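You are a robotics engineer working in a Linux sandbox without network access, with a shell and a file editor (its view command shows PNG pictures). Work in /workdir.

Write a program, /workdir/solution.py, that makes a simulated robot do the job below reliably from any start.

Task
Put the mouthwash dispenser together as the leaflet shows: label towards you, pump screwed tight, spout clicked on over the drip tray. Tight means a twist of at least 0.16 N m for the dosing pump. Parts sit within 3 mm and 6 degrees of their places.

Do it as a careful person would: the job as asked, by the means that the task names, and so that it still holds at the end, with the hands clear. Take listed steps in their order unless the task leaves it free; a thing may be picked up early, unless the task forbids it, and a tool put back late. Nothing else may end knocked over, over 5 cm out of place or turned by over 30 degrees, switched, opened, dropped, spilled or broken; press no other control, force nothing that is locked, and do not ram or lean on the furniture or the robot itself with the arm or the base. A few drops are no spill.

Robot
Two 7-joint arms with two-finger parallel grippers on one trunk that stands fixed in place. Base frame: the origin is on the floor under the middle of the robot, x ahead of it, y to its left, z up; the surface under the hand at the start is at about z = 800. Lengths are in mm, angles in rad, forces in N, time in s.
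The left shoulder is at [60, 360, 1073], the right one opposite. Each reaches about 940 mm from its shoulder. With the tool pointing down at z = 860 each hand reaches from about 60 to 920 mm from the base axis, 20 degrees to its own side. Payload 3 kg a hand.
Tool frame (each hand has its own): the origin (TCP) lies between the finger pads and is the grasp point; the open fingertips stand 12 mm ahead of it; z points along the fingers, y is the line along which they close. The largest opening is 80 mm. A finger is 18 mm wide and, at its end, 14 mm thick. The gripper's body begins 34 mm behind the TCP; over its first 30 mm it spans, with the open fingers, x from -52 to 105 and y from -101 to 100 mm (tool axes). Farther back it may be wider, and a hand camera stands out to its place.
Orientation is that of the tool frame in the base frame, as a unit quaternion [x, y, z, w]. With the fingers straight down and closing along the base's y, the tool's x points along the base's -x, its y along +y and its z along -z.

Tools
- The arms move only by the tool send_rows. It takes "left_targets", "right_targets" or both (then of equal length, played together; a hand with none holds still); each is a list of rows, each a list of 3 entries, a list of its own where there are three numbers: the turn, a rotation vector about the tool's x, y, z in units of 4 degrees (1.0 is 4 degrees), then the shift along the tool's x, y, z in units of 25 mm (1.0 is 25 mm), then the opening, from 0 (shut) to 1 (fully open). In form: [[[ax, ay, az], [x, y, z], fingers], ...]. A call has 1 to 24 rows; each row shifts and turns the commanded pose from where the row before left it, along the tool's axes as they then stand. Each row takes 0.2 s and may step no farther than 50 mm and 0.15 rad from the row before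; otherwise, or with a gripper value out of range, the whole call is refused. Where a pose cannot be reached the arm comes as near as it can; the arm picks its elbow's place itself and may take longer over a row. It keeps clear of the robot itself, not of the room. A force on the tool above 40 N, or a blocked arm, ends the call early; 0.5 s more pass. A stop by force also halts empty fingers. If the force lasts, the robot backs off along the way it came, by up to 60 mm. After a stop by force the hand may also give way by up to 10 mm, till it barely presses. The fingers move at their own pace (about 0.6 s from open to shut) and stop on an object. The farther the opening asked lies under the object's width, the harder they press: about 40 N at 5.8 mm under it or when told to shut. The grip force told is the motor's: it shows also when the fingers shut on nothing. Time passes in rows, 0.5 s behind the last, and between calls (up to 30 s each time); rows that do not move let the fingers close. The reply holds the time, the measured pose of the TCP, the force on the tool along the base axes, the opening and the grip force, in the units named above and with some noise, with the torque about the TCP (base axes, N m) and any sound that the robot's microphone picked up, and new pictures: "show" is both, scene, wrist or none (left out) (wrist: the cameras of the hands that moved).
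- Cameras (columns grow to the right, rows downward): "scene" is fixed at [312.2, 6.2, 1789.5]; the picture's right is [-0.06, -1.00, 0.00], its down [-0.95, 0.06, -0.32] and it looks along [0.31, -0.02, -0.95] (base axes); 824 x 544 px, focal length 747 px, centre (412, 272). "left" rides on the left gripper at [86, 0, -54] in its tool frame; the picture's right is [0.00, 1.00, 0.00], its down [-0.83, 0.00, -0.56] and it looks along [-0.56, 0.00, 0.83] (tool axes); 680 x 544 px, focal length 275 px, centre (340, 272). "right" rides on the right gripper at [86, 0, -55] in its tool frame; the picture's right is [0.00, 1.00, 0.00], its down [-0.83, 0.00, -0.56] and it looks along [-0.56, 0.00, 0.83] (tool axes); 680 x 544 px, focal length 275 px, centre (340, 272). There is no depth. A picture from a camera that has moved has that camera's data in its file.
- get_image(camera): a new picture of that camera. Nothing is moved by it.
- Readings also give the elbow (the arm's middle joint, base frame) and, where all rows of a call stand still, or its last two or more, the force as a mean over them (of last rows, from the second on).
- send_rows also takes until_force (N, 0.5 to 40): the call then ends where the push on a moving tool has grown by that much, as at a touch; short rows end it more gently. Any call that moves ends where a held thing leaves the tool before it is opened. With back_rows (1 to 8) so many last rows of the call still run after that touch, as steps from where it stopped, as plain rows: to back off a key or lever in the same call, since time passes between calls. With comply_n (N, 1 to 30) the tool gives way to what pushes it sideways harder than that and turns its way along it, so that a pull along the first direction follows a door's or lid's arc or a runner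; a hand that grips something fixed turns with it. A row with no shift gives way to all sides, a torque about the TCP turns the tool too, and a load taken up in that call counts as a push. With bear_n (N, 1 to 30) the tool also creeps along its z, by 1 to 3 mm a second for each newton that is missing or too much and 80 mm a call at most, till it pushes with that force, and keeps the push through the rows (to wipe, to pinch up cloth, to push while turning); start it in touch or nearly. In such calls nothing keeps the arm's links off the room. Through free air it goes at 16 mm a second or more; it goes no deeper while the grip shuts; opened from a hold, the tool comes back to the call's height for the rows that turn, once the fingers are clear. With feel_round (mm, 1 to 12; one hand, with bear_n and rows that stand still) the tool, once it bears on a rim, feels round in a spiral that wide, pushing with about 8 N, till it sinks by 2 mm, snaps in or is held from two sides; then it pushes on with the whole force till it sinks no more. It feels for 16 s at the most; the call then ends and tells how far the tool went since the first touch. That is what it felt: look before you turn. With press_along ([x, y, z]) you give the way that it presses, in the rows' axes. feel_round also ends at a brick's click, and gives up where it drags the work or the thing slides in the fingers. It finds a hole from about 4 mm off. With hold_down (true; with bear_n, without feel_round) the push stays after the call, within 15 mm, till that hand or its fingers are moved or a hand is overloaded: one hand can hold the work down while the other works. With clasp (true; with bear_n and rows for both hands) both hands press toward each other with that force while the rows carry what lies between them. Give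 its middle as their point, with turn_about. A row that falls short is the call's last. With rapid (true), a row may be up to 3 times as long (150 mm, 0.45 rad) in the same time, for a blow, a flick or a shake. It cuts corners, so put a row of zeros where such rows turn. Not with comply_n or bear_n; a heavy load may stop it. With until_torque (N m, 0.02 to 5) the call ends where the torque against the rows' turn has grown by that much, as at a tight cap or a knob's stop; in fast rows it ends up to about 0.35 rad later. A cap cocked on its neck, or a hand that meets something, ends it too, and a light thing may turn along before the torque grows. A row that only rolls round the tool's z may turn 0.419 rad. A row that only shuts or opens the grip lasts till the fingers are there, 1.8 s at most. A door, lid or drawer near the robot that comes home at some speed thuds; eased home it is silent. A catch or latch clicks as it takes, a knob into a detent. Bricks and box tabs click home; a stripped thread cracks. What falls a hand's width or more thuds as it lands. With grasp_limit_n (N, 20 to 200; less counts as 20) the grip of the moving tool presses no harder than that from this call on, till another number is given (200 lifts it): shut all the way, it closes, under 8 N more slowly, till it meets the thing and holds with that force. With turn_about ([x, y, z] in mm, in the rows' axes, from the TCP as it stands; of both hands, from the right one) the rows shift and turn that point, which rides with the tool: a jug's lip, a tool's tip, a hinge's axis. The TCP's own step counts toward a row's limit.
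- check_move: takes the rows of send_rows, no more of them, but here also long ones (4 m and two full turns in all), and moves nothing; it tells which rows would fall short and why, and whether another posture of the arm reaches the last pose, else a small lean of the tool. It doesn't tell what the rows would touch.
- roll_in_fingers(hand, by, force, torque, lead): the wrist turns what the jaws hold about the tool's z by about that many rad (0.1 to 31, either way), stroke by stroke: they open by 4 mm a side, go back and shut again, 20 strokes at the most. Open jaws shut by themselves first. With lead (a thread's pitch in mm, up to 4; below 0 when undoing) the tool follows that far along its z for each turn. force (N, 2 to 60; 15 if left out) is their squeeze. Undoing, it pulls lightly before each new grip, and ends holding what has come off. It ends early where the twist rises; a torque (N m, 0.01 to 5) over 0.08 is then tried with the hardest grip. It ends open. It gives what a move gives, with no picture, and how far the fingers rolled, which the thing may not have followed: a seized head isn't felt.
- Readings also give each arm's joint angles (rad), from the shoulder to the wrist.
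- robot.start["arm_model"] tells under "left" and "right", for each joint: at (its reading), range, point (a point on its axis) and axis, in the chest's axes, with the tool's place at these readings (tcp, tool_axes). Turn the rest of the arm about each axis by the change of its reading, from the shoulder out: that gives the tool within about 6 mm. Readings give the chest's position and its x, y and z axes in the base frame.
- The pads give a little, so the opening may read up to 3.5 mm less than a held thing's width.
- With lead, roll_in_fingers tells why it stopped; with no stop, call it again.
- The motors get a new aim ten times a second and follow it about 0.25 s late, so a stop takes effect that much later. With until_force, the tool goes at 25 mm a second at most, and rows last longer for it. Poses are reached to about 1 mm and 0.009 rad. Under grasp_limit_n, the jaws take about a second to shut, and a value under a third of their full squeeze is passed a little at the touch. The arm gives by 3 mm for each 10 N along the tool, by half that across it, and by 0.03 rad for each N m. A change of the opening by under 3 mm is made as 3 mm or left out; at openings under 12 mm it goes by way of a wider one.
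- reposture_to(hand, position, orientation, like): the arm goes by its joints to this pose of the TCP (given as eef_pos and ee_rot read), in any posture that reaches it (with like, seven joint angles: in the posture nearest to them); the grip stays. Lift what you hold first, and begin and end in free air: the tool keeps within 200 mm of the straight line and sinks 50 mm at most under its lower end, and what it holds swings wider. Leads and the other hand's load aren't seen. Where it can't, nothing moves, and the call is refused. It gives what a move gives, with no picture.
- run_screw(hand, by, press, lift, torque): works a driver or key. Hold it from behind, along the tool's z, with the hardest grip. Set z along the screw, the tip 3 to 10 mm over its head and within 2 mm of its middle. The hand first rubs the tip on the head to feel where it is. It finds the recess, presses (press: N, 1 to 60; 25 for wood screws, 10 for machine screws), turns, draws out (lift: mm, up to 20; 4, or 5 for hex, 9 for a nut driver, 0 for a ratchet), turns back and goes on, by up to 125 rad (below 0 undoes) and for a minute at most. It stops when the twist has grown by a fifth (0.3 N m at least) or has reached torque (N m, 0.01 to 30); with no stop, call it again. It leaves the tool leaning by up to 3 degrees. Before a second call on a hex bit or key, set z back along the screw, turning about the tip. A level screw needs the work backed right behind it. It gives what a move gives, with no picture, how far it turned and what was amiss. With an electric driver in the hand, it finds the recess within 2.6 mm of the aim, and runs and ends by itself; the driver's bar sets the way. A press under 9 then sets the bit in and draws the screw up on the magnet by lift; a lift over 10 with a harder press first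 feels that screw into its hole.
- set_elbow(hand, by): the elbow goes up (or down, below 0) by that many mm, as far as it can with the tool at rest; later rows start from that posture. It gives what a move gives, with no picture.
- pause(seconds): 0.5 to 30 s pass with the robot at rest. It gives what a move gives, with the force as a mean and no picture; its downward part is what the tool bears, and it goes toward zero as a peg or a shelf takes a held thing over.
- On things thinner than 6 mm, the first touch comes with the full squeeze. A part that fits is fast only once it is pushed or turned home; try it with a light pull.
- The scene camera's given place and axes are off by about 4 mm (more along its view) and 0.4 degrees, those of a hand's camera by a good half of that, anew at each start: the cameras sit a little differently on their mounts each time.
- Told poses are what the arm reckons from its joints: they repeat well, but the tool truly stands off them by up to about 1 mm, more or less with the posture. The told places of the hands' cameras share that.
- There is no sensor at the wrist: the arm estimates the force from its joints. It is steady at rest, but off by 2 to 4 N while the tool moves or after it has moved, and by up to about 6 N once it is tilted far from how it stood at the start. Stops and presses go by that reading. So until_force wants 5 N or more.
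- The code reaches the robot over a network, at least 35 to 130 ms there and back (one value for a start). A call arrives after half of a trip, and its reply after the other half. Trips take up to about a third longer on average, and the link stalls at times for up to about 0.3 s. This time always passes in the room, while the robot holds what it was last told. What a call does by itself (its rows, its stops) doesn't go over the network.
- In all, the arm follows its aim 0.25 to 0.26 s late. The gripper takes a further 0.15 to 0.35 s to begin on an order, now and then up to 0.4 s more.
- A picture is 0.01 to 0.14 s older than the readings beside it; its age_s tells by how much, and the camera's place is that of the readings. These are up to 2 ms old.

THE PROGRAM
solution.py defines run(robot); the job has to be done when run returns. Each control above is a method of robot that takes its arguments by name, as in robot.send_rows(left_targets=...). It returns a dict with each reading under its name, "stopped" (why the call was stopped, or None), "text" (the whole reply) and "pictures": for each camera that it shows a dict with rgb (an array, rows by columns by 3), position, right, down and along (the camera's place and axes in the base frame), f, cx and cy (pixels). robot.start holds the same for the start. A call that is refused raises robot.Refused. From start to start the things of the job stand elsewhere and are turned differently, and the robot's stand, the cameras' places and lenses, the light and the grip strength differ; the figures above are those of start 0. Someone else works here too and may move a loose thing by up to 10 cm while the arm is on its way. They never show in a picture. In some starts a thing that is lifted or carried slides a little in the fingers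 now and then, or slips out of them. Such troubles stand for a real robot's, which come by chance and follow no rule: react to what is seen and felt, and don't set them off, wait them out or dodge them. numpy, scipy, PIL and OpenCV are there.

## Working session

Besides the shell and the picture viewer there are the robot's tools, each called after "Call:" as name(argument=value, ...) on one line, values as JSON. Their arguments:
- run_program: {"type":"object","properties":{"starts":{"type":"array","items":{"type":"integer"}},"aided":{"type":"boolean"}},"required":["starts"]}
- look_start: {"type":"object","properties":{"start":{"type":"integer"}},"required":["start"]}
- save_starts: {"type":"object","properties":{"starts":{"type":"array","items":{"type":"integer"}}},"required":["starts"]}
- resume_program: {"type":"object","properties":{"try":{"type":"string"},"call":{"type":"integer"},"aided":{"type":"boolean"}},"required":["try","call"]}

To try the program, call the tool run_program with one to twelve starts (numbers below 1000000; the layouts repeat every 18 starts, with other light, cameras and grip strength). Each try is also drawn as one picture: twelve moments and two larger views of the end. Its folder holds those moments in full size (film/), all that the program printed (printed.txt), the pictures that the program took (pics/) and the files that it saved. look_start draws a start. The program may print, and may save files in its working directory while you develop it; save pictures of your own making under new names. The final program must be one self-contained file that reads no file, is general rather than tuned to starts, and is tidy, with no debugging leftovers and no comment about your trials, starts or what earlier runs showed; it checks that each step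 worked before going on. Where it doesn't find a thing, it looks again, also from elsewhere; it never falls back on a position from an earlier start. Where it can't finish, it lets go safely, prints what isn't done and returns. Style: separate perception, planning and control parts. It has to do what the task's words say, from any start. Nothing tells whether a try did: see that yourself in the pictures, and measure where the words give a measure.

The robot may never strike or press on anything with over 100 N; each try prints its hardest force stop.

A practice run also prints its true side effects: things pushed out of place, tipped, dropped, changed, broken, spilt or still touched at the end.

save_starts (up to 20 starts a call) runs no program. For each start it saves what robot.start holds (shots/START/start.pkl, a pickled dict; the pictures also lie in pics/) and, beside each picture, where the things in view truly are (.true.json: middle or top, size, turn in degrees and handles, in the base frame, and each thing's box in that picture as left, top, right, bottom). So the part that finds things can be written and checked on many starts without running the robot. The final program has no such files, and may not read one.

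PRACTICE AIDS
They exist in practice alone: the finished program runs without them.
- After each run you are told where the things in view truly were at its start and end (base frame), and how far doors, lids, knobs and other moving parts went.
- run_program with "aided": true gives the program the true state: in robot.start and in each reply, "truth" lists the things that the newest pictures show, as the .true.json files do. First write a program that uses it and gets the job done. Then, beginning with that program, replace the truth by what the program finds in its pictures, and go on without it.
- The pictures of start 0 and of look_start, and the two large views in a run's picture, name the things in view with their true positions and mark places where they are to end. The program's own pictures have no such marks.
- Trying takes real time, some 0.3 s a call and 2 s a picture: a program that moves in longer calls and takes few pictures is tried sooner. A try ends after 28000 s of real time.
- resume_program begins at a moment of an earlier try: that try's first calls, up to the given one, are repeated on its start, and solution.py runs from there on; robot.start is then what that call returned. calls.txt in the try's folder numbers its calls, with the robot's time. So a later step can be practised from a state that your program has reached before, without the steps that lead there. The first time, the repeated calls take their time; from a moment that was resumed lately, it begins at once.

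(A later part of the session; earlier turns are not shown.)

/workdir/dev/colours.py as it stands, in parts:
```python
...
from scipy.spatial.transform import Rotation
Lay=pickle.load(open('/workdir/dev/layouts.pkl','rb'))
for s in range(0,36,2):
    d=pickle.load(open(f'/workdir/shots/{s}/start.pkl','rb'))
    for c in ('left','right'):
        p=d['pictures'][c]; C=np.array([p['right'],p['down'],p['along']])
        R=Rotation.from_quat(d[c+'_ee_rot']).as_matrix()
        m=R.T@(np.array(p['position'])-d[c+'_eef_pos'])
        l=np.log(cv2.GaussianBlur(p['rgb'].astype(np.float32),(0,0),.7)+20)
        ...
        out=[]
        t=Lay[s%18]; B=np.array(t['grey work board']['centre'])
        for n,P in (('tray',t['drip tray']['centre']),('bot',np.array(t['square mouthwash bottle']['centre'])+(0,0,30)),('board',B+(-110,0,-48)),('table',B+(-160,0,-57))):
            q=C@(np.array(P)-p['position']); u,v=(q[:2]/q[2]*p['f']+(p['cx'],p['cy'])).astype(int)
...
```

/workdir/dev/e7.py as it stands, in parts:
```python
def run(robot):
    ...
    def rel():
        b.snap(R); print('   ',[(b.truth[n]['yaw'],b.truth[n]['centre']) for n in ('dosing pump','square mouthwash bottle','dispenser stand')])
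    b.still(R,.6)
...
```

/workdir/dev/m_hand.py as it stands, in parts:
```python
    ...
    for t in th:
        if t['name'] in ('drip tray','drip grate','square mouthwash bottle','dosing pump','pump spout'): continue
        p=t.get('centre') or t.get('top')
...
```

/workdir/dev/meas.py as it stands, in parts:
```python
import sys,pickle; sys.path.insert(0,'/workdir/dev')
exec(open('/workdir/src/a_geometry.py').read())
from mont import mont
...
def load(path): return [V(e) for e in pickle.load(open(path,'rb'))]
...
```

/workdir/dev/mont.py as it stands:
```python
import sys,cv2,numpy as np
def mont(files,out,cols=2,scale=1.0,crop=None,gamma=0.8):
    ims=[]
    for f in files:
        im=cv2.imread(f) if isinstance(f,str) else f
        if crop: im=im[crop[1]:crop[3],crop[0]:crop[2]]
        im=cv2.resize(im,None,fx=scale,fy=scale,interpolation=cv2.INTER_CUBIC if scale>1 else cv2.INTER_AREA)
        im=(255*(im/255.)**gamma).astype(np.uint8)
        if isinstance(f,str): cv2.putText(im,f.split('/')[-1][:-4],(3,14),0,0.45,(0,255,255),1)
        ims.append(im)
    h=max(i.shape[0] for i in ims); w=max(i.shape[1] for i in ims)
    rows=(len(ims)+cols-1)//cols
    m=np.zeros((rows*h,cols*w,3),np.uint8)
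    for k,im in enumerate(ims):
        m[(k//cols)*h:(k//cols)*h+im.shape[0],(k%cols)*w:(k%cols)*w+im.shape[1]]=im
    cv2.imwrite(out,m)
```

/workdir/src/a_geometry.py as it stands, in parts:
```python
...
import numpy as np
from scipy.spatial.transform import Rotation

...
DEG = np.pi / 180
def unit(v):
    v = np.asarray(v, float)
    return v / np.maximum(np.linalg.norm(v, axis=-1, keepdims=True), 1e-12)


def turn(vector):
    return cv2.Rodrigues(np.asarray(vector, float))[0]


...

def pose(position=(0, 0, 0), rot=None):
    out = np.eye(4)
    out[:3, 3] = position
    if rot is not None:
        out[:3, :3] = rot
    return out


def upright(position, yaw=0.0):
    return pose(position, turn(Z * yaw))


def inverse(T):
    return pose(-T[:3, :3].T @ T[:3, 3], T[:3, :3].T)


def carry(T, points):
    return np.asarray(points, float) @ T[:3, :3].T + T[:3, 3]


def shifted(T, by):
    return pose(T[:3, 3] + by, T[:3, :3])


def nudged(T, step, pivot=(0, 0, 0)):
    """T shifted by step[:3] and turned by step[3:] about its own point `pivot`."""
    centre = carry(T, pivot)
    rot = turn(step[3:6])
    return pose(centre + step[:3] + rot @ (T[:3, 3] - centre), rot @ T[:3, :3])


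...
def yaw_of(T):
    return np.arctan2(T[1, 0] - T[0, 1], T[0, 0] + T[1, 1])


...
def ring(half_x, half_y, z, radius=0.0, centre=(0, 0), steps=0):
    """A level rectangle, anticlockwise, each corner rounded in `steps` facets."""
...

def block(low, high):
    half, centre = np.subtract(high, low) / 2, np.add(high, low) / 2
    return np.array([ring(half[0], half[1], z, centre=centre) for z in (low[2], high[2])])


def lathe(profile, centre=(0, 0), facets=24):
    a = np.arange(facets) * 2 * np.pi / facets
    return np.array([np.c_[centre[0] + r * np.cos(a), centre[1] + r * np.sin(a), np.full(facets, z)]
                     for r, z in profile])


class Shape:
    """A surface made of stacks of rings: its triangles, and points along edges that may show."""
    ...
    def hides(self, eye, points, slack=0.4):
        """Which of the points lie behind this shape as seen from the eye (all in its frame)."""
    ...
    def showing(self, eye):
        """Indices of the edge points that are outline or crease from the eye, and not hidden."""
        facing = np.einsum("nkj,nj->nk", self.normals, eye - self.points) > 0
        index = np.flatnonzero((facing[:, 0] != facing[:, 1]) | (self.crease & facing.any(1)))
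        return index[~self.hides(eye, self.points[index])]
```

```bash
cd /workdir && python - <<'EOF'
s=open('src/a_geometry.py').read()
s=s.replace('''def block(low, high):''','''def tower(profile, centre=(0, 0), steps=0):
    """A stack of square rings from (half width, height, corner radius) triples."""
    return np.array([ring(half, half, z, radius, centre, steps) for half, z, radius in profile])


def pillow(half_x, half_y, low, high, fillet, centre=(0, 0)):
    """A box with rounded edges."""
    slopes = np.linspace(0, np.pi / 2, 4)
    levels = [(low + fillet, a - np.pi / 2) for a in slopes] + [(high - fillet, a) for a in slopes]
    return np.array([ring(half_x - fillet * (1 - np.cos(a)), half_y - fillet * (1 - np.cos(a)),
                          z + fillet * np.sin(a), fillet * np.cos(a) + 0.01, centre, 3) for z, a in levels])


def block(low, high):''')
s+='''

class Boxes:
    """Solid boxes for keeping clear; the arrays may have leading axes for many poses."""

    def __init__(self, centres, axes, halves):
        self.centres, self.axes, self.halves = centres, axes, halves

    @classmethod
    def spanning(cls, *spans):
        low, high = np.array(spans, float).transpose(1, 0, 2)
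        return cls((low + high) / 2, np.tile(np.eye(3), (len(low), 1, 1)), (high - low) / 2)

    @classmethod
    def cylinder(cls, radius, low, high, centre=(0, 0)):
        half = (radius, radius * np.tan(np.pi / 8), (high - low) / 2)
        axes = np.array([turn(Z * k * np.pi / 4) for k in range(4)])
        return cls(np.tile((*centre, (low + high) / 2), (4, 1)), axes, np.tile(half, (4, 1)))

    def __add__(self, other):
        return Boxes(np.concatenate([self.centres, other.centres], -2),
                     np.concatenate([self.axes, other.axes], -3), np.concatenate([self.halves, other.halves]))

    def at(self, T):
        rot = T[..., None, :3, :3]
        return Boxes((rot @ self.centres[..., None])[..., 0] + T[..., None, :3, 3], rot @ self.axes, self.halves)

    def gap(self, fixed, enough=25.0):
        """For each pose, a lower bound of the distance to the fixed boxes, `enough` at the most."""
        centres = self.centres.reshape(-1, len(self.halves), 3)
        axes = self.axes.reshape(-1, len(self.halves), 3, 3)
        extent = (np.abs(axes) @ self.halves[..., None])[..., 0]
        fixed_extent = (np.abs(fixed.axes) @ fixed.halves[..., None])[..., 0]
        between = np.abs(centres[:, :, None] - fixed.centres) - extent[:, :, None] - fixed_extent
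        n, i, j = np.nonzero(between.max(-1) < enough)
        own, other = axes[n, i].transpose(0, 2, 1), fixed.axes[j].transpose(0, 2, 1)
        crossed = unit(np.cross(own[:, :, None], other[:, None]).reshape(-1, 9, 3))
        ways = np.concatenate([own, other, crossed], 1)
        split = (np.abs(ways @ (fixed.centres[j] - centres[n, i])[..., None])
                 - np.abs(ways @ axes[n, i]) @ self.halves[i, :, None]
                 - np.abs(ways @ fixed.axes[j]) @ fixed.halves[j, :, None])
        gaps = np.full(len(centres), enough)
        np.minimum.at(gaps, n, split.max(axis=(1, 2), initial=-np.inf))
        return gaps
'''
open('src/a_geometry.py','w').write(s)
EOF
cat > src/b_things.py <<'EOF'


# ======================================================================================
# The things of the job, each in its own frame with z up as it stands in the dispenser
# ======================================================================================

@dataclass(eq=False)
class Kind:
    name: str
    shape: Shape
    boxes: Boxes
    colour: str = "pale"                                  # teal, green or pale
    rests: list = field(default_factory=lambda: [np.eye(3)])  # how it can lie, the usual way first
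    symmetry: int = 1                                     # like positions about z; 0 if it is round
    lookalikes: list = field(default_factory=list)        # own poses that a fit may be taken in by
    slots: list = field(default_factory=list)             # openings that show from above


def socket(centre_y, inner, top):
    return tower([(inner + 4.1, 14, 0), (inner + 4.1, top, 0), (inner + 2, top, 0),
                  (inner, top - 2, 0), (inner, 14.01, 0)], (0, centre_y))


def walls(inner, outer, low, high, centre_y=0):
    spans = [((-outer, inner, low), (outer, outer, high)), ((-outer, -outer, low), (outer, -inner, high)),
             ((inner, -outer, low), (outer, outer, high)), ((-outer, -outer, low), (-inner, outer, high))]
    return Boxes.spanning(*spans).at(pose((0, centre_y, 0)))


def tipped(axis, degrees):
    return turn(axis * degrees * DEG)


BOARD_HALF, BOARD_TOP = np.array([135, 290]), 9
RAILS = [((-100, y - 3.8, BOARD_TOP), (-40, y + 3.8, 16)) for y in (-185, -155)]
HOLDER_AT, PEG_AT = (48.5, -229), (80, -60.5)
HOLDER = Shape([lathe([(13, BOARD_TOP), (13, 115), (9.3, 115), (9.3, 20)], HOLDER_AT, 12)], pitch=4)
BOARD = Kind(
    "board",
    Shape([pillow(*BOARD_HALF, 0, BOARD_TOP, 1.5), *(block(*rail) for rail in RAILS),
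           lathe([(13, BOARD_TOP), (13, 115), (9.3, 115), (9.3, 20)], HOLDER_AT),
           lathe([(7.8, BOARD_TOP), (7.8, 14), (3.6, 14), (3.6, 23)], PEG_AT, 12)], pitch=6),
    Boxes.spanning(((-135, -290, 0), (135, 290, BOARD_TOP)), *RAILS)
    + Boxes.cylinder(14, 0, 115, HOLDER_AT) + Boxes.cylinder(8, 0, 23, PEG_AT))

# Round the board: the table, the leaflet on its easel, the wall, and the zones where other things are kept.
LEAFLET_FOOT, LEAFLET_HALF = 146, 212
SURROUNDINGS = (
    Boxes.spanning(((-500, -900, -50), (400, 900, 0)), ((335, -900, 0), (400, 900, 900)),
                   ((140, 245, 0), (400, 420, 150)), ((-5, 420, 0), (160, 900, 100)),
                   ((160, 420, 0), (400, 900, 275)), ((210, -375, 0), (400, -245, 118)),
                   ((135, -900, 0), (400, -380, 72)))
    + Boxes.spanning(((0, -LEAFLET_HALF, 0), (200, LEAFLET_HALF, 330))).at(pose((LEAFLET_FOOT, 0, 0), tipped(Y, 35))))

STAND_ON_BOARD = pose((-40, 0, BOARD_TOP))
STAND = Kind(
    "stand",
    Shape([pillow(42, 78, 0, 14, 3.5), socket(36, 26.7, 42), socket(-36, 28.7, 20)], pitch=4),
    Boxes.spanning(((-42, -78, 0), (42, 78, 14))) + walls(26.7, 30.8, 14, 42, 36) + walls(28.7, 32.8, 14, 20, -36))

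POSTS = [(np.minimum(a, b), np.maximum(a, b)) for a, b in
         (((24.8 * x, 24.8 * y, 4), (18.2 * x, 18.2 * y, 15)) for x in (1, -1) for y in (1, -1))]
TRAY = Kind(
    "tray",
    Shape([tower([(26.9, 0, 0.1), (27.9, 1, 1), (27.9, 21, 1), (27.6, 21.7, 0.7), (26.9, 22, 0.1),
                  (25.3, 22, 0.01), (24.8, 21.5, 0.01), (24.8, 4, 0.01)], steps=2),
           *(block(*post) for post in POSTS)]),
    Boxes.spanning(((-28, -28, 0), (28, 28, 4)), *POSTS) + walls(24.8, 28, 0, 22),
    colour="teal", symmetry=4, rests=[np.eye(3), tipped(Y, 180), tipped(Y, 90)])

SLOTS = [np.array([(-17.8, y - 1.1, 2.8), (15.8, y - 1.1, 2.8), (15.8, y + 1.1, 2.8), (-17.8, y + 1.1, 2.8)])
         for y in range(-18, 19, 6)]
PLATE, TAB = ((-24.4, -24.4, 0), (24.4, 24.4, 2.8)), ((19.6, -12, 2.8), (22.2, 12, 22))
GRATE = Kind(
    "grate",
    Shape([block(*PLATE), block(*TAB)], [(slot[k - 1], slot[k], Z) for slot in SLOTS for k in range(4)]),
    Boxes.spanning(PLATE, TAB),
    rests=[np.eye(3), tipped(Y, 156.5)], slots=SLOTS,
    lookalikes=[pose((0, 6, 0)), pose((0, -6, 0)), upright((-2, 0, 0), np.pi)])

LABEL = np.array([(-26, y, z) for y in np.linspace(-13, 13, 5) for z in np.linspace(48, 72, 5)])
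BOTTLE = Kind(
    "bottle",
    Shape([tower([(24.4, 0, 5.5), (25.9, 2, 6.5), (25.9, 84, 6.5), (23.5, 89, 8), (13.6, 97, 13.3)], steps=4),
           lathe([(13.3, 96), (13.3, 113), (10.5, 113), (10.5, 97.1)])], pitch=3),
    Boxes.spanning(((-26, -26, 0), (26, 26, 88)), ((-19, -19, 88), (19, 19, 94))) + Boxes.cylinder(13.3, 94, 113),
    colour="green", symmetry=4, rests=[np.eye(3), tipped(Y, 90)])

PUMP = Kind(
    "pump",
    Shape([lathe([(2.6, 0), (2.6, 53.5), (8.1, 65.5), (8.1, 102), (15.2, 102), (15.2, 88), (17.7, 88),
                  (17.7, 105), (7, 105), (7, 114), (4, 114), (4, 124)], facets=20)]),
    Boxes.spanning(((-2.6, -2.6, 0), (2.6, 2.6, 54)), ((-7, -7, 54), (7, 7, 114)), ((-4, -4, 114), (4, 4, 124)))
    + Boxes.cylinder(17.5, 88, 105),
    symmetry=0, rests=[tipped(Y, 80.3), tipped(Y, 87), tipped(Y, 74)])

SPOUT = Kind(
    "spout",
    Shape([lathe([(8, 0), (8, 11), (15, 11), (15, 20.5), (13.5, 22)]), pillow(30, 5.1, 14, 20, 1.2, (40, 0)),
           lathe([(2.6, 7), (2.6, 14.1)], (65, 0), 8)]),
    Boxes.spanning(((-7, -7, 0), (7, 7, 11)), ((12, -5, 14), (70, 5, 20)), ((62, -3, 7), (68, 3, 14)))
    + Boxes.cylinder(15, 11, 22),
    colour="teal", rests=[tipped(Y, 7), tipped(Y, 181), tipped(X, 58), tipped(X, -58)])

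PARTS = [TRAY, GRATE, BOTTLE, PUMP, SPOUT]

# Each part's seat: what it sits on, and its place in the frame of that.
SEATS = {TRAY: (STAND, (0, -36, 14)), GRATE: (TRAY, (0, 0, 15)), BOTTLE: (STAND, (0, 36, 14)),
         PUMP: (BOTTLE, (0, 0, 11)), SPOUT: (PUMP, (0, 0, 114))}
THREAD_PITCH, THREAD_LENGTH = 3.0, 6.0

# The hand, in the tool frame. A finger is given as it stands when the hand is shut.
FULL_OPENING = 80.0
FINGER = Shape([np.array([ring(half, (outer - inner) / 2, z, centre=(0, (outer + inner) / 2)) for half, inner, outer, z
                          in ((12, 6, 29, -36), (10.5, 4, 17, -10), (10, -0.8, 16, -8), (10, -0.8, 15, 13))])])
PALM = Shape([block((-19, -104, -100), (19, 104, -33))], pitch=50)
FINGER_BOXES = Boxes.spanning(((-9, 0, -9), (9, 14.5, 12)), ((-10, 4, -20), (10, 21, -9)),
                              ((-11, 8, -34), (11, 27, -20)))
HAND_BOXES = Boxes.spanning(((-23, -103, -64), (23, 102, -34)), ((-32, -105, -150), (32, 102, -64)),
                            ((-52, -17, -84), (-23, 17, -44)), ((74, -17, -82), (108, 17, -44)),
                            ((23, -8, -108), (80, 8, -66)), ((-46, -46, -260), (46, 46, -100)))


def finger_poses(opening):
    return [upright((0, opening / 2, 0)), upright((0, -opening / 2, 0), np.pi)]


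def hand_boxes(opening):
    one, other = finger_poses(opening)
    return HAND_BOXES + FINGER_BOXES.at(one) + FINGER_BOXES.at(other)


def resting(kind, rot, place, floor):
    """The pose of a thing so turned, with its middle over the place and its lowest point on the floor."""
    position = np.r_[place[:2], 0] - rot @ kind.shape.middle
    position[2] = floor - (kind.shape.corners @ rot[2]).min()
    return pose(position, rot)
EOF
cat > src/c_vision.py <<'EOF'


# ======================================================================================
# Perception: fitting known shapes to the pictures of the hand cameras
# ======================================================================================

class Lens:
    """Where a hand's camera sits in the tool frame: as told, and as found by calibration."""

    def __init__(self, told):
        self.told = told
        self.mount = told


def camera_pose(picture):
    u, _, vt = np.linalg.svd(np.array([picture["right"], picture["down"], picture["along"]], float).T)
    return pose(picture["position"], u @ vt)


def soft(value, low, high):
    return np.clip((value - low) / (high - low), 0, 1)


class View:
    """A hand camera's picture, with the tool pose and the opening at which it was taken."""

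    def __init__(self, picture, tcp, opening, lens):
        self.lens, self.focal = lens, float(picture["f"])
        self.centre = np.array([picture["cx"], picture["cy"]]) - 0.5
        self.tool = pose(tcp, camera_pose(picture)[:3, :3] @ lens.told[:3, :3].T)
        self.covers = [(PALM, self.tool)] + [(FINGER, self.tool @ T) for T in finger_poses(opening)]
        self.rgb = np.asarray(picture["rgb"])[..., :3]
        self.size = np.array(self.rgb.shape[1::-1])
        level = np.log(cv2.GaussianBlur(self.rgb.astype(np.float32), (0, 0), 0.7) + 20)
        self.features = np.dstack([level.mean(2), level[..., 0] - level[..., 1], level[..., 2] - level[..., 1]])
        steps = np.linalg.norm(self.features[::4, 2:] - self.features[::4, :-2], axis=2) / 2
        self.faint = 0.012 + 1.5 * float(np.median(steps))

    @property
    def camera(self):
        return self.tool @ self.lens.mount

    def project(self, points):
        """Pixels and depths of points in the base frame."""
        local = carry(inverse(self.camera), points)
        depth = local[..., 2]
        return local[..., :2] / np.maximum(depth, 1)[..., None] * self.focal + self.centre, depth

    def sees(self, points, covers=()):
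        pixels, depth = self.project(points)
        seen = (depth > 20) & (pixels > 3).all(1) & (pixels < self.size - 4).all(1)
        for shape, T in [*self.covers, *covers]:
            local = inverse(T)
            seen[seen] = ~shape.hides(carry(local, self.camera[:3, 3]), carry(local, points[seen]))
        return seen

    def colour_map(self, colour):
        """How much each pixel looks like a teal, a green or a pale thing."""
        light, red, blue = cv2.split(self.features)
        if colour == "teal":
            return soft(-red, 0.3, 0.55) * soft(blue, -0.04, 0.04)
        if colour == "green":
            return soft(-red, 0.15, 0.35) * soft(-blue, -0.02, 0.08)
        return light - 2 * np.maximum(-red - 0.2, 0)

    def edges(self, shape, T, covers=()):
        """The edge points of a shape that this view should show."""
        index = shape.showing(carry(inverse(T), self.camera[:3, 3]))
        points = carry(T, shape.points[index])
        seen = self.sees(points, covers)
        index, points = index[seen], points[seen]
        pixels = self.project(points)[0]
        along = (self.project(points + 0.1 * shape.tangents[index] @ T[:3, :3].T)[0] - pixels) * 10
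        lengths = np.linalg.norm(along, axis=1) * shape.lengths[index]
        return Edges(points, pixels, unit(along) @ np.array([[0, 1], [-1, 0]]), lengths)

    def match(self, edges, spread):
        """Offset to the likeliest picture edge across each model edge, and that edge's strength from 0 to 1."""
        if not len(edges.points):
            return np.zeros(0), np.zeros(0)
        reach = np.ceil(2 * spread + 2)
        offsets = np.arange(-reach, reach + 0.1, 0.5)
        line = edges.pixels[:, None] + offsets[:, None] * edges.normals[:, None]
        along = edges.normals[:, None, ::-1] * (1.5, -1.5)
        left, middle, right = (cv2.remap(self.features, (line + k * along).astype(np.float32), None, cv2.INTER_CUBIC,
                                         borderMode=cv2.BORDER_REPLICATE) for k in (-1, 0, 1))
        profile = (left + middle + right) / 3
        slope = np.linalg.norm(profile[:, 2:] - profile[:, :-2], axis=2)
        askew = np.linalg.norm(right - left, axis=2)[:, 2:-2] / 3
        before, peak, after, offsets = slope[:, :-2], slope[:, 1:-1], slope[:, 2:], offsets[2:-2]
        strength = peak ** 2 / (peak ** 2 + self.faint ** 2 + 4 * askew ** 2) * ((peak >= before) & (peak > after))
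        rows = np.arange(len(peak))
        best = np.argmax(strength * np.sqrt(peak) * np.exp(-offsets ** 2 / (2 * spread ** 2)), axis=1)
        before, peak, after = before[rows, best], peak[rows, best], after[rows, best]
        fine = 0.5 * (before - after) / np.minimum(before - 2 * peak + after, -1e-9)
        return offsets[best] + 0.5 * np.clip(fine, -0.5, 0.5), strength[rows, best]

    def colour_agreement(self, kind, T, covers):
        """Overlap between a coloured thing's silhouette and the pixels of its colour, from 0 to 1."""
        triangles, depth = self.project(carry(T, kind.shape.triangles))
        low = np.clip(triangles.min(axis=(0, 1)) - 8, 0, self.size - 1).astype(int)
        high = np.clip(triangles.max(axis=(0, 1)) + 8, low + 1, self.size).astype(int)
        silhouette = np.zeros((high - low)[::-1], np.uint8)
        for corners in np.round((triangles[depth.min(1) > 10] - low) * 8).astype(np.int32):
            cv2.fillConvexPoly(silhouette, corners, 1, shift=3)
        near = cv2.dilate(silhouette, np.ones((13, 13), np.uint8))
        rows, columns = (k[::3] for k in np.nonzero(near))
        rays = np.c_[(np.c_[columns, rows] + low - self.centre) / self.focal, np.ones(len(rows))]
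        seen = self.sees(carry(self.camera, rays * self.project(carry(T, kind.shape.middle))[1]), covers)
        inside = silhouette[rows, columns][seen]
        found = self.colour_map(kind.colour)[rows + low[1], columns + low[0]][seen]
        return np.sum(inside * found) / max(np.sum(np.maximum(inside, found)), 1)


@dataclass
class Edges:
    points: np.ndarray
    pixels: np.ndarray
    normals: np.ndarray
    lengths: np.ndarray


class Body:
    """A shape to be fitted: its pose, how far it may be off (mm, rad; in the given axes) and what hides it."""

    def __init__(self, shape, T, leeway, covers=(), axes=np.eye(3)):
        self.shape, self.pose, self.covers = shape, T, covers
        both = np.kron(np.eye(2), axes)
        self.stiffness = both @ np.diag(np.asarray(leeway, float) ** -2) @ both.T


def pixel_rates(view, edges):
    """How fast each edge point moves across its edge in the picture as it moves in the base frame."""
    local = carry(inverse(view.camera), edges.points)
    slant = -np.sum(edges.normals * local[:, :2], 1) / local[:, 2]
    return np.c_[edges.normals, slant] * (view.focal / local[:, 2:]) @ view.camera[:3, :3].T


def fit(bodies, views, spreads=(3, 2, 1.5, 1, 1), lenses=()):
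    """Moves the bodies, and the lenses if any, till the model edges lie on the pictures' edges."""
    stiffness = block_diag(*(b.stiffness for b in bodies), *(LENS_STIFFNESS for _ in lenses))
    moved = np.zeros(len(stiffness))
    for spread in spreads:
        rates, misses, weights = [], [], []
        for (k, body), view in itertools.product(enumerate(bodies), views):
            edges = view.edges(body.shape, body.pose, body.covers)
            miss, strength = view.match(edges, spread)
            shift = pixel_rates(view, edges)
            rate = np.zeros((len(miss), len(moved) // 6, 6))
            rate[:, k] = np.c_[shift, np.cross(edges.points - carry(body.pose, body.shape.middle), shift)]
            if view.lens in lenses:
                swing, axes = np.cross(edges.points - view.camera[:3, 3], shift), view.tool[:3, :3]
                rate[:, len(bodies) + lenses.index(view.lens)] = -np.c_[shift @ axes, swing @ axes]
            rates.append(rate.reshape(-1, len(moved)))
            misses.append(miss)
            weights.append(0.3 * strength * np.minimum(edges.lengths / 4, 1))
        rates, misses, weights = np.concatenate(rates), np.concatenate(misses), np.concatenate(weights)
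        step = np.zeros(len(moved))
        for _ in range(5):
            trusted = rates.T * (weights / (1 + ((misses - rates @ step) / (0.7 * spread)) ** 2) ** 2)
            step = np.linalg.solve(trusted @ rates + stiffness, trusted @ misses - stiffness @ moved)
        moved += step
        for body, own in zip(bodies, step.reshape(-1, 6)):
            body.pose = nudged(body.pose, own, body.shape.middle)
        for lens, own in zip(lenses, step.reshape(-1, 6)[len(bodies):]):
            lens.mount = nudged(lens.mount, own)


LENS_STIFFNESS = np.diag(np.array([3, 3, 3, 0.006, 0.006, 0.006]) ** -2)


def agreement(kind, T, views, covers=()):
    """How well the pictures bear out a pose, from 0 to 1; None if they would show too little of the thing."""
    scores, weights = [], []
    for view in views:
        edges = view.edges(kind.shape, T, covers)
        if edges.lengths.sum() < 60:
            continue
        miss, strength = view.match(edges, 1.0)
        score = np.average(strength * np.exp(-(miss / 1.3) ** 2), weights=edges.lengths)
        if kind.colour != "pale":
            score = np.sqrt(score * view.colour_agreement(kind, T, covers))
        scores.append(score)
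        weights.append(edges.lengths.sum())
    return np.average(scores, weights=weights) if scores else None


class EdgeMap:
    """Edge strength by direction round a point of the room, at about one pixel for each `grain` mm."""

    DIRECTIONS = 8

    def __init__(self, view, centre, radius, grain):
        pixel, depth = view.project(centre)
        native = view.focal / max(depth, 40)
        self.view, self.scale = view, min(1.0, 1 / (native * grain))
        self.low = np.clip(pixel - 2 * radius * native, 0, view.size - 40).astype(int)
        high = np.clip(pixel + 2 * radius * native, self.low + 40, view.size).astype(int)
        patch = cv2.resize(view.features[self.low[1]:high[1], self.low[0]:high[0]], None,
                           fx=self.scale, fy=self.scale, interpolation=cv2.INTER_AREA)
        gx, gy = (cv2.Sobel(patch, -1, k, 1 - k, scale=1 / 8) for k in (1, 0))
        xx, yy, xy = np.sum(gx * gx, 2), np.sum(gy * gy, 2), np.sum(gx * gy, 2)
        energy = xx + yy + 1e-9
        strength = energy / (energy + (2 * view.faint) ** 2)
        maps = []
        for angle in np.arange(self.DIRECTIONS) * 2 * np.pi / self.DIRECTIONS:
            aligned = np.maximum(((xx - yy) * np.cos(angle) + 2 * xy * np.sin(angle)) / energy, 0)
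            response = (strength * aligned ** 2).astype(np.float32)
            maps.append(np.pad(0.6 * cv2.dilate(response, None) + 0.4 * response, 1))
        self.maps = np.array(maps)

    def score(self, edges, shifts):
        """For each shift of the edges: the edge length found in the picture, and the length looked for."""
        every = slice(None, None, len(edges.points) // 150 + 1)
        pixels = self.view.project(edges.points[every] + shifts[:, None])[0]
        cells = np.clip((pixels - self.low + 0.5) * self.scale + 1, 0, np.array(self.maps.shape[:0:-1]) - 1).astype(int)
        slant = np.arctan2(edges.normals[every, 1], edges.normals[every, 0])
        direction = np.round(slant / np.pi * self.DIRECTIONS).astype(int) % self.DIRECTIONS
        return self.maps[direction, cells[..., 1], cells[..., 0]] @ edges.lengths[every], edges.lengths[every].sum()


def search(shape, poses, shifts, views, covers=(), grain=1.0, count=3):
    """Of all the poses under all the shifts, the few distinct ones whose edges the pictures show best."""
    centre = np.mean([carry(T, shape.middle) for T in poses], axis=0)
    maps = [EdgeMap(view, centre, shape.radius + np.abs(shifts).max(), grain) for view in views]
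    scores = []
    for T in poses:
        found, sought = zip(*(m.score(m.view.edges(shape, T, covers), shifts) for m in maps))
        scores.append(np.sum(found, axis=0) / (np.sum(sought) + 20))
    scores, best = np.array(scores), []
    for flat in np.argsort(-scores, axis=None)[:400]:
        k, j = np.unravel_index(flat, scores.shape)
        T = shifted(poses[k], shifts[j])
        if all(np.abs(carry(T, shape.corners) - carry(other, shape.corners)).max() > 10 * grain for other in best):
            best.append(T)
        if len(best) == count:
            break
    return best


def grid(reach, step, axes=(X, Y)):
    steps = np.arange(-(reach // step), reach // step + 1) * step
    return np.array([a * axes[0] + b * axes[1] for a in steps for b in steps])


def best_fit(kind, guesses, views, leeway, covers=(), axes=np.eye(3)):
    """Fits each guess, then the best one's lookalikes; gives the best pose and its agreement."""
    def settle(T):
        body = Body(kind.shape, T, leeway, covers, axes)
        fit([body], views)
        return body.pose, agreement(kind, body.pose, views, covers) or 0.0

    best = max(map(settle, guesses), key=lambda result: result[1])
    for _ in range(2 if kind.lookalikes else 0):
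        rival = max((settle(best[0] @ T) for T in kind.lookalikes), key=lambda result: result[1])
        if rival[1] <= best[1] + 0.005:
            break
        best = rival
    return best


def footprint(kind, rot, cell):
    """A thing seen from straight above as a filter: positive on it, negative round it and in its slots."""
    half = int((kind.shape.radius + 12) / cell) + 1
    image = np.zeros((2 * half + 1,) * 2, np.float32)
    for polygons, value in ((kind.shape.triangles, 1), (kind.slots, 0)):
        for corners in polygons:
            flat = (corners - kind.shape.middle) @ rot[:2].T / cell + half
            cv2.fillConvexPoly(image, np.round(flat * 16).astype(np.int32), value, shift=4)
    if kind.slots:
        support = np.zeros_like(image)
        support[half - int(18 / cell):half + int(18 / cell), half - int(21 / cell):half + int(21 / cell)] = 1
    else:
        support = cv2.dilate(image, cv2.getStructuringElement(cv2.MORPH_ELLIPSE, (2 * int(10 / cell) + 1,) * 2))
    around = support * (1 - image)
    return image * support / np.sum(image * support) - around / np.sum(around)


def likely_places(kind, views, centre, half, floor, allowed, count):
    """Where in a level area the pictures show something like this thing from above, the likeliest first."""
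    cell = 1.0 if kind.slots else 2.0
    rot = kind.rests[0]
    height = floor + (3 if kind.slots else np.ptp(kind.shape.corners @ rot[2]) / 2)
    xs, ys = (np.arange(c - h, c + h, cell) for c, h in zip(centre, half))
    ground = np.stack([*np.meshgrid(xs, ys), np.full((len(ys), len(xs)), height)], -1)
    upright_filter = footprint(kind, rot, cell)
    hub = ((len(upright_filter) - 1) / 2,) * 2
    turns = {BOTTLE: [0], TRAY: range(0, 90, 30), PUMP: range(0, 360, 10), SPOUT: range(0, 360, 15)}
    filters = [cv2.warpAffine(upright_filter, cv2.getRotationMatrix2D(hub, degrees, 1), upright_filter.shape)
               for degrees in turns.get(kind, range(0, 180, 10))]
    total, weight = np.zeros(ground.shape[:2], np.float32), np.full(ground.shape[:2], 0.3, np.float32)
    for view in views:
        pixels, depth = view.project(ground)
        coarse = ground[::8, ::8]
        seen = view.sees(coarse.reshape(-1, 3)).reshape(coarse.shape[:2]).astype(np.float32)
        seen = cv2.resize(cv2.erode(seen, None), depth.shape[::-1]) * np.minimum(1, 300 / np.maximum(depth, 1)) ** 2
        flat = cv2.remap(view.colour_map(kind.colour), pixels.astype(np.float32), None, cv2.INTER_LINEAR,
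                         borderMode=cv2.BORDER_REPLICATE)
        response = np.zeros_like(flat)
        for kernel in filters:
            np.maximum(response, cv2.filter2D(flat, -1, kernel - kernel.mean()), out=response)
        total += seen * cv2.dilate(response, np.ones((7, 7), np.uint8))
        weight += seen
    response, places = cv2.GaussianBlur(total / weight, (0, 0), 2) * allowed(ground), []
    while len(places) < count and response.max() > 0.01:
        place = ground[np.unravel_index(np.argmax(response), response.shape)]
        places.append(place)
        response[np.linalg.norm(ground - place, axis=2) < 35] = 0
    return places
EOF
sed -i 's/^from scipy.spatial.transform import Rotation/from scipy.linalg import block_diag\nfrom scipy.spatial.transform import Rotation/' src/a_geometry.py
cat > dev/lib.py <<'EOF'
import sys,glob,pickle,time,os
sys.path.insert(0,'/workdir/dev')
for _f in sorted(glob.glob('/workdir/src/[a-z]_*.py')): exec(compile(open(_f).read(),_f,'exec'))
from mont import mont
np.set_printoptions(precision=1,suppress=True,linewidth=200)
LAY=pickle.load(open('/workdir/dev/layouts.pkl','rb'))
TN={'tray':'drip tray','grate':'drip grate','bottle':'square mouthwash bottle','pump':'dosing pump','spout':'pump spout','stand':'dispenser stand','board':'grey work board'}
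def start_views(s):
    d=pickle.load(open(f'/workdir/shots/{s}/start.pkl','rb')); out=[]
    for h in ('left','right'):
        tool=pose(d[h+'_eef_pos'],Rotation.from_quat(d[h+'_ee_rot']).as_matrix())
        out.append(View(d['pictures'][h],tool[:3,3],80,Lens(inverse(tool)@camera_pose(d['pictures'][h]))))
    return out
def draw(v,pairs,size=500,pad=15,covers=(),text='',full=False):
    uv=np.vstack([v.edges(sh,T,covers).pixels for sh,T in pairs]); H,W=v.rgb.shape[:2]
    if len(uv)==0 or full: lo,hi=np.array([0,0]),np.array([W,H])
    else: lo=np.clip(uv.min(0)-pad,0,(W-20,H-20)).astype(int); hi=np.clip(uv.max(0)+pad,lo+10,(W,H)).astype(int)
    scale=size/max(hi-lo)
    im=cv2.resize(np.ascontiguousarray(v.rgb[lo[1]:hi[1],lo[0]:hi[0],::-1]),None,fx=scale,fy=scale,interpolation=cv2.INTER_CUBIC)
    im=(255*(im/255.)**.7).astype(np.uint8).copy()
    for q in (uv-lo+.5)*scale-.5:
        cv2.circle(im,(int(q[0]*16),int(q[1]*16)),12,(0,0,255),-1,cv2.LINE_AA,4)
    cv2.putText(im,text,(3,14),0,.45,(0,255,255),1)
    return im
EOF
cat > dev/t_stand.py <<'EOF'
exec(open('/workdir/dev/lib.py').read())
for s in range(36):
    t0=time.time()
    vs=start_views(s); tr=np.array(LAY[s%18]['dispenser stand']['centre'])
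    pl=likely_places(STAND,vs,(680,0),(320,400),809,lambda g:1,5)
    t1=time.time(); res=[]
    for p in pl:
        poses=[resting(STAND,turn(Z*a),p,809) for a in np.arange(0,360,7.5)*DEG]
        g=search(STAND.shape,poses,grid(28,4),vs,grain=2,count=2)
        T,sc=best_fit(STAND,g,vs,(10,10,3,.01,.01,.1))
        res.append(f"[{np.linalg.norm(p[:2]-tr[:2]):.0f} {sc:.2f} {T[:2,3]-tr[:2]} {yaw_of(T)/DEG:.0f}]")
        if len(res)>=2: break
    print(s,[int(np.linalg.norm(p[:2]-tr[:2])) for p in pl],' '.join(res),'%.1f %.1f'%(t1-t0,time.time()-t1))
EOF
export OMP_NUM_THREADS=1; python dev/t_stand.py
```

```text
0 [58, 203, 182, 233, 38] [59 0.41 [39.5 35.6] 90] [203 0.27 [128.3 100.7] 180] 0.4 0.9
1 [149, 177, 14, 151, 139] [149 0.17 [ 24.5 119.9] -15] [177 0.21 [118.6 133.4] 9] 0.2 0.9
2 [257, 268, 4, 286, 233] [257 0.27 [ 225.2 -130.7] 180] [269 0.27 [ 226.4 -178. ] -91] 0.2 0.9
3 [309, 250, 182, 152, 160] [309 0.29 [ 260.2 -102.8] 9] [251 0.32 [ 216.  -185.1] 90] 0.3 0.8
4 [298, 144, 192, 208, 190] [299 0.24 [281.8  14.2] -114] [144 0.24 [133.4  91. ] -99] 0.2 0.8
5 [310, 240, 312, 330, 204] [311 0.17 [285.6  -2.1] 75] [240 0.17 [ 22.  228.2] -90] 0.2 0.8
6 [58, 25, 461, 374, 241] [59 0.38 [ 2.3 71.9] 180] [25 0.51 [1.8 1.7] -1] 0.2 0.8
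7 [291, 341, 154, 321, 263] [291 0.20 [259.3 122.9] 88] [342 0.16 [ -49.1 -319.3] -173] 0.2 0.7
8 [191, 64, 198, 222, 190] [191 0.20 [ 23.5 161.9] -128] [65 0.34 [ 2.3 69.3] -180] 0.2 0.9
9 [322, 194, 303, 161, 42] [322 0.23 [289.9 -11.1] 149] [194 0.21 [214.8  -5.9] -173] 0.2 0.8
10 [315, 182, 218, 254, 292] [315 0.16 [254.3 162.7] -177] [182 0.22 [202.7  16.6] -23] 0.2 0.8
11 [342, 15, 300, 206, 89] [343 0.21 [331.6 -59.1] 98] [15 0.63 [-2.4 -0.8] -0] 0.3 0.8
12 [443, 411, 380, 219, 254] [444 0.24 [449.8 166.3] 172] [411 0.22 [396.3 134.3] -96] 0.3 0.6
13 [302, 292, 340, 76, 302] [302 0.21 [312.6 -74.7] -5] [292 0.20 [256.2  56.2] -90] 0.2 0.8
14 [188, 240, 212, 162, 8] [188 0.20 [-38.2 203. ] -91] [241 0.23 [ 37.9 218.4] 53] 0.2 0.8
15 [218, 45, 227, 6, 68] [218 0.24 [203.2  94.2] 165] [46 0.47 [-1.  -3.8] -0] 0.2 0.8
16 [316, 286, 179, 317, 312] [316 0.16 [  6.2 284.2] 82] [287 0.21 [ 82.2 259.5] 90] 0.3 0.8
17 [300, 317, 320, 154, 16] [300 0.20 [ 17.6 277. ] -172] [318 0.19 [ 48.4 277. ] 1] 0.2 0.8
18 [227, 67, 198, 364, 95] [227 0.24 [203.2  -5.9] -5] [67 0.52 [34.8 39.2] 90] 0.2 0.8
19 [133, 12, 166, 152, 100] [134 0.17 [ 22.4 119.9] -8] [12 0.65 [ 3.  -2.3] -0] 0.2 0.9
20 [241, 229, 205, 270, 54] [241 0.26 [ 167.6 -168.4] -85] [229 0.32 [ 226.2 -150.4] -90] 0.2 0.9
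21 [285, 308, 208, 290, 243] [286 0.21 [-76.3 267.6] -45] [309 0.11 [-49.7 284.5] 111] 0.2 0.8
22 [194, 241, 6, 225, 233] [195 0.13 [ 15.  162.9] -7] [241 0.25 [195.1 112.2] -176] 0.2 0.9
23 [244, 222, 196, 40, 4] [244 0.16 [ -2.5 253.6] 75] [222 0.23 [-40.9 201.9] -73] 0.2 0.8
24 [370, 244, 402, 5, 339] [371 0.26 [ 309. -167.] -84] [244 0.30 [ 224.8 -110.8] 174] 0.2 0.8
25 [341, 282, 289, 6, 283] [341 0.19 [   0.5 -319.4] 88] [282 0.17 [274.2  28.9] -74] 0.3 0.7
26 [190, 67, 250, 12, 69] [191 0.21 [ 24.5 159.6] -128] [68 0.41 [37.3 38.4] 90] 0.2 0.9
27 [186, 48, 357, 149, 114] [187 0.25 [166.2  13.2] 73] [48 0.45 [ 2.3 -4.3] -0] 0.3 0.8
28 [285, 227, 239, 237, 202] [285 0.24 [255.   53.4] -112] [228 0.25 [172.1 113.1] 133] 0.2 0.8
29 [6, 205, 242, 372, 209] [6 0.53 [-2.2  1.2] 0] [206 0.18 [-35.5 208.1] -96] 0.3 0.9
30 [389, 223, 226, 417, 346] [389 0.27 [ 366.3 -129.5] 101] [223 0.20 [184.   54.4] 143] 0.3 0.8
31 [226, 2, 312, 202, 255] [226 0.25 [ 190.7 -113. ] 1] [2 0.55 [ 0.6 -1.5] -0] 0.2 0.9
32 [306, 181, 291, 309, 37] [306 0.28 [287.1 -44.1] -75] [181 0.19 [  9.7 200.9] 76] 0.2 0.8
33 [292, 378, 242, 344, 229] [292 0.15 [323.5  -1.2] -76] [378 0.32 [ 317.5 -143.1] -84] 0.2 0.7
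34 [295, 320, 214, 186, 227] [295 0.15 [ 43.7 262.8] 167] [320 0.17 [129.2 252.4] 100] 0.2 0.8
35 [234, 86, 26, 212, 369] [234 0.27 [ 189.9 -147. ] -180] [86 0.44 [-1.1 74.3] 180] 0.2 0.9
```

```bash
cd /workdir && cat > dev/t_map.py <<'EOF'
exec(open('/workdir/dev/lib.py').read())
ims=[]
for s in (0,12,24,33):
    for v in start_views(s):
        l,r,b=cv2.split(v.features)
        ims+= [v.rgb[...,::-1].copy(), cv2.cvtColor((255*soft(b-r,-.1,.5)).astype(np.uint8),cv2.COLOR_GRAY2BGR)]
mont(ims,'/workdir/v/a.png',4,.55,gamma=1)
EOF
python dev/t_map.py
```

```text
(no output)
```

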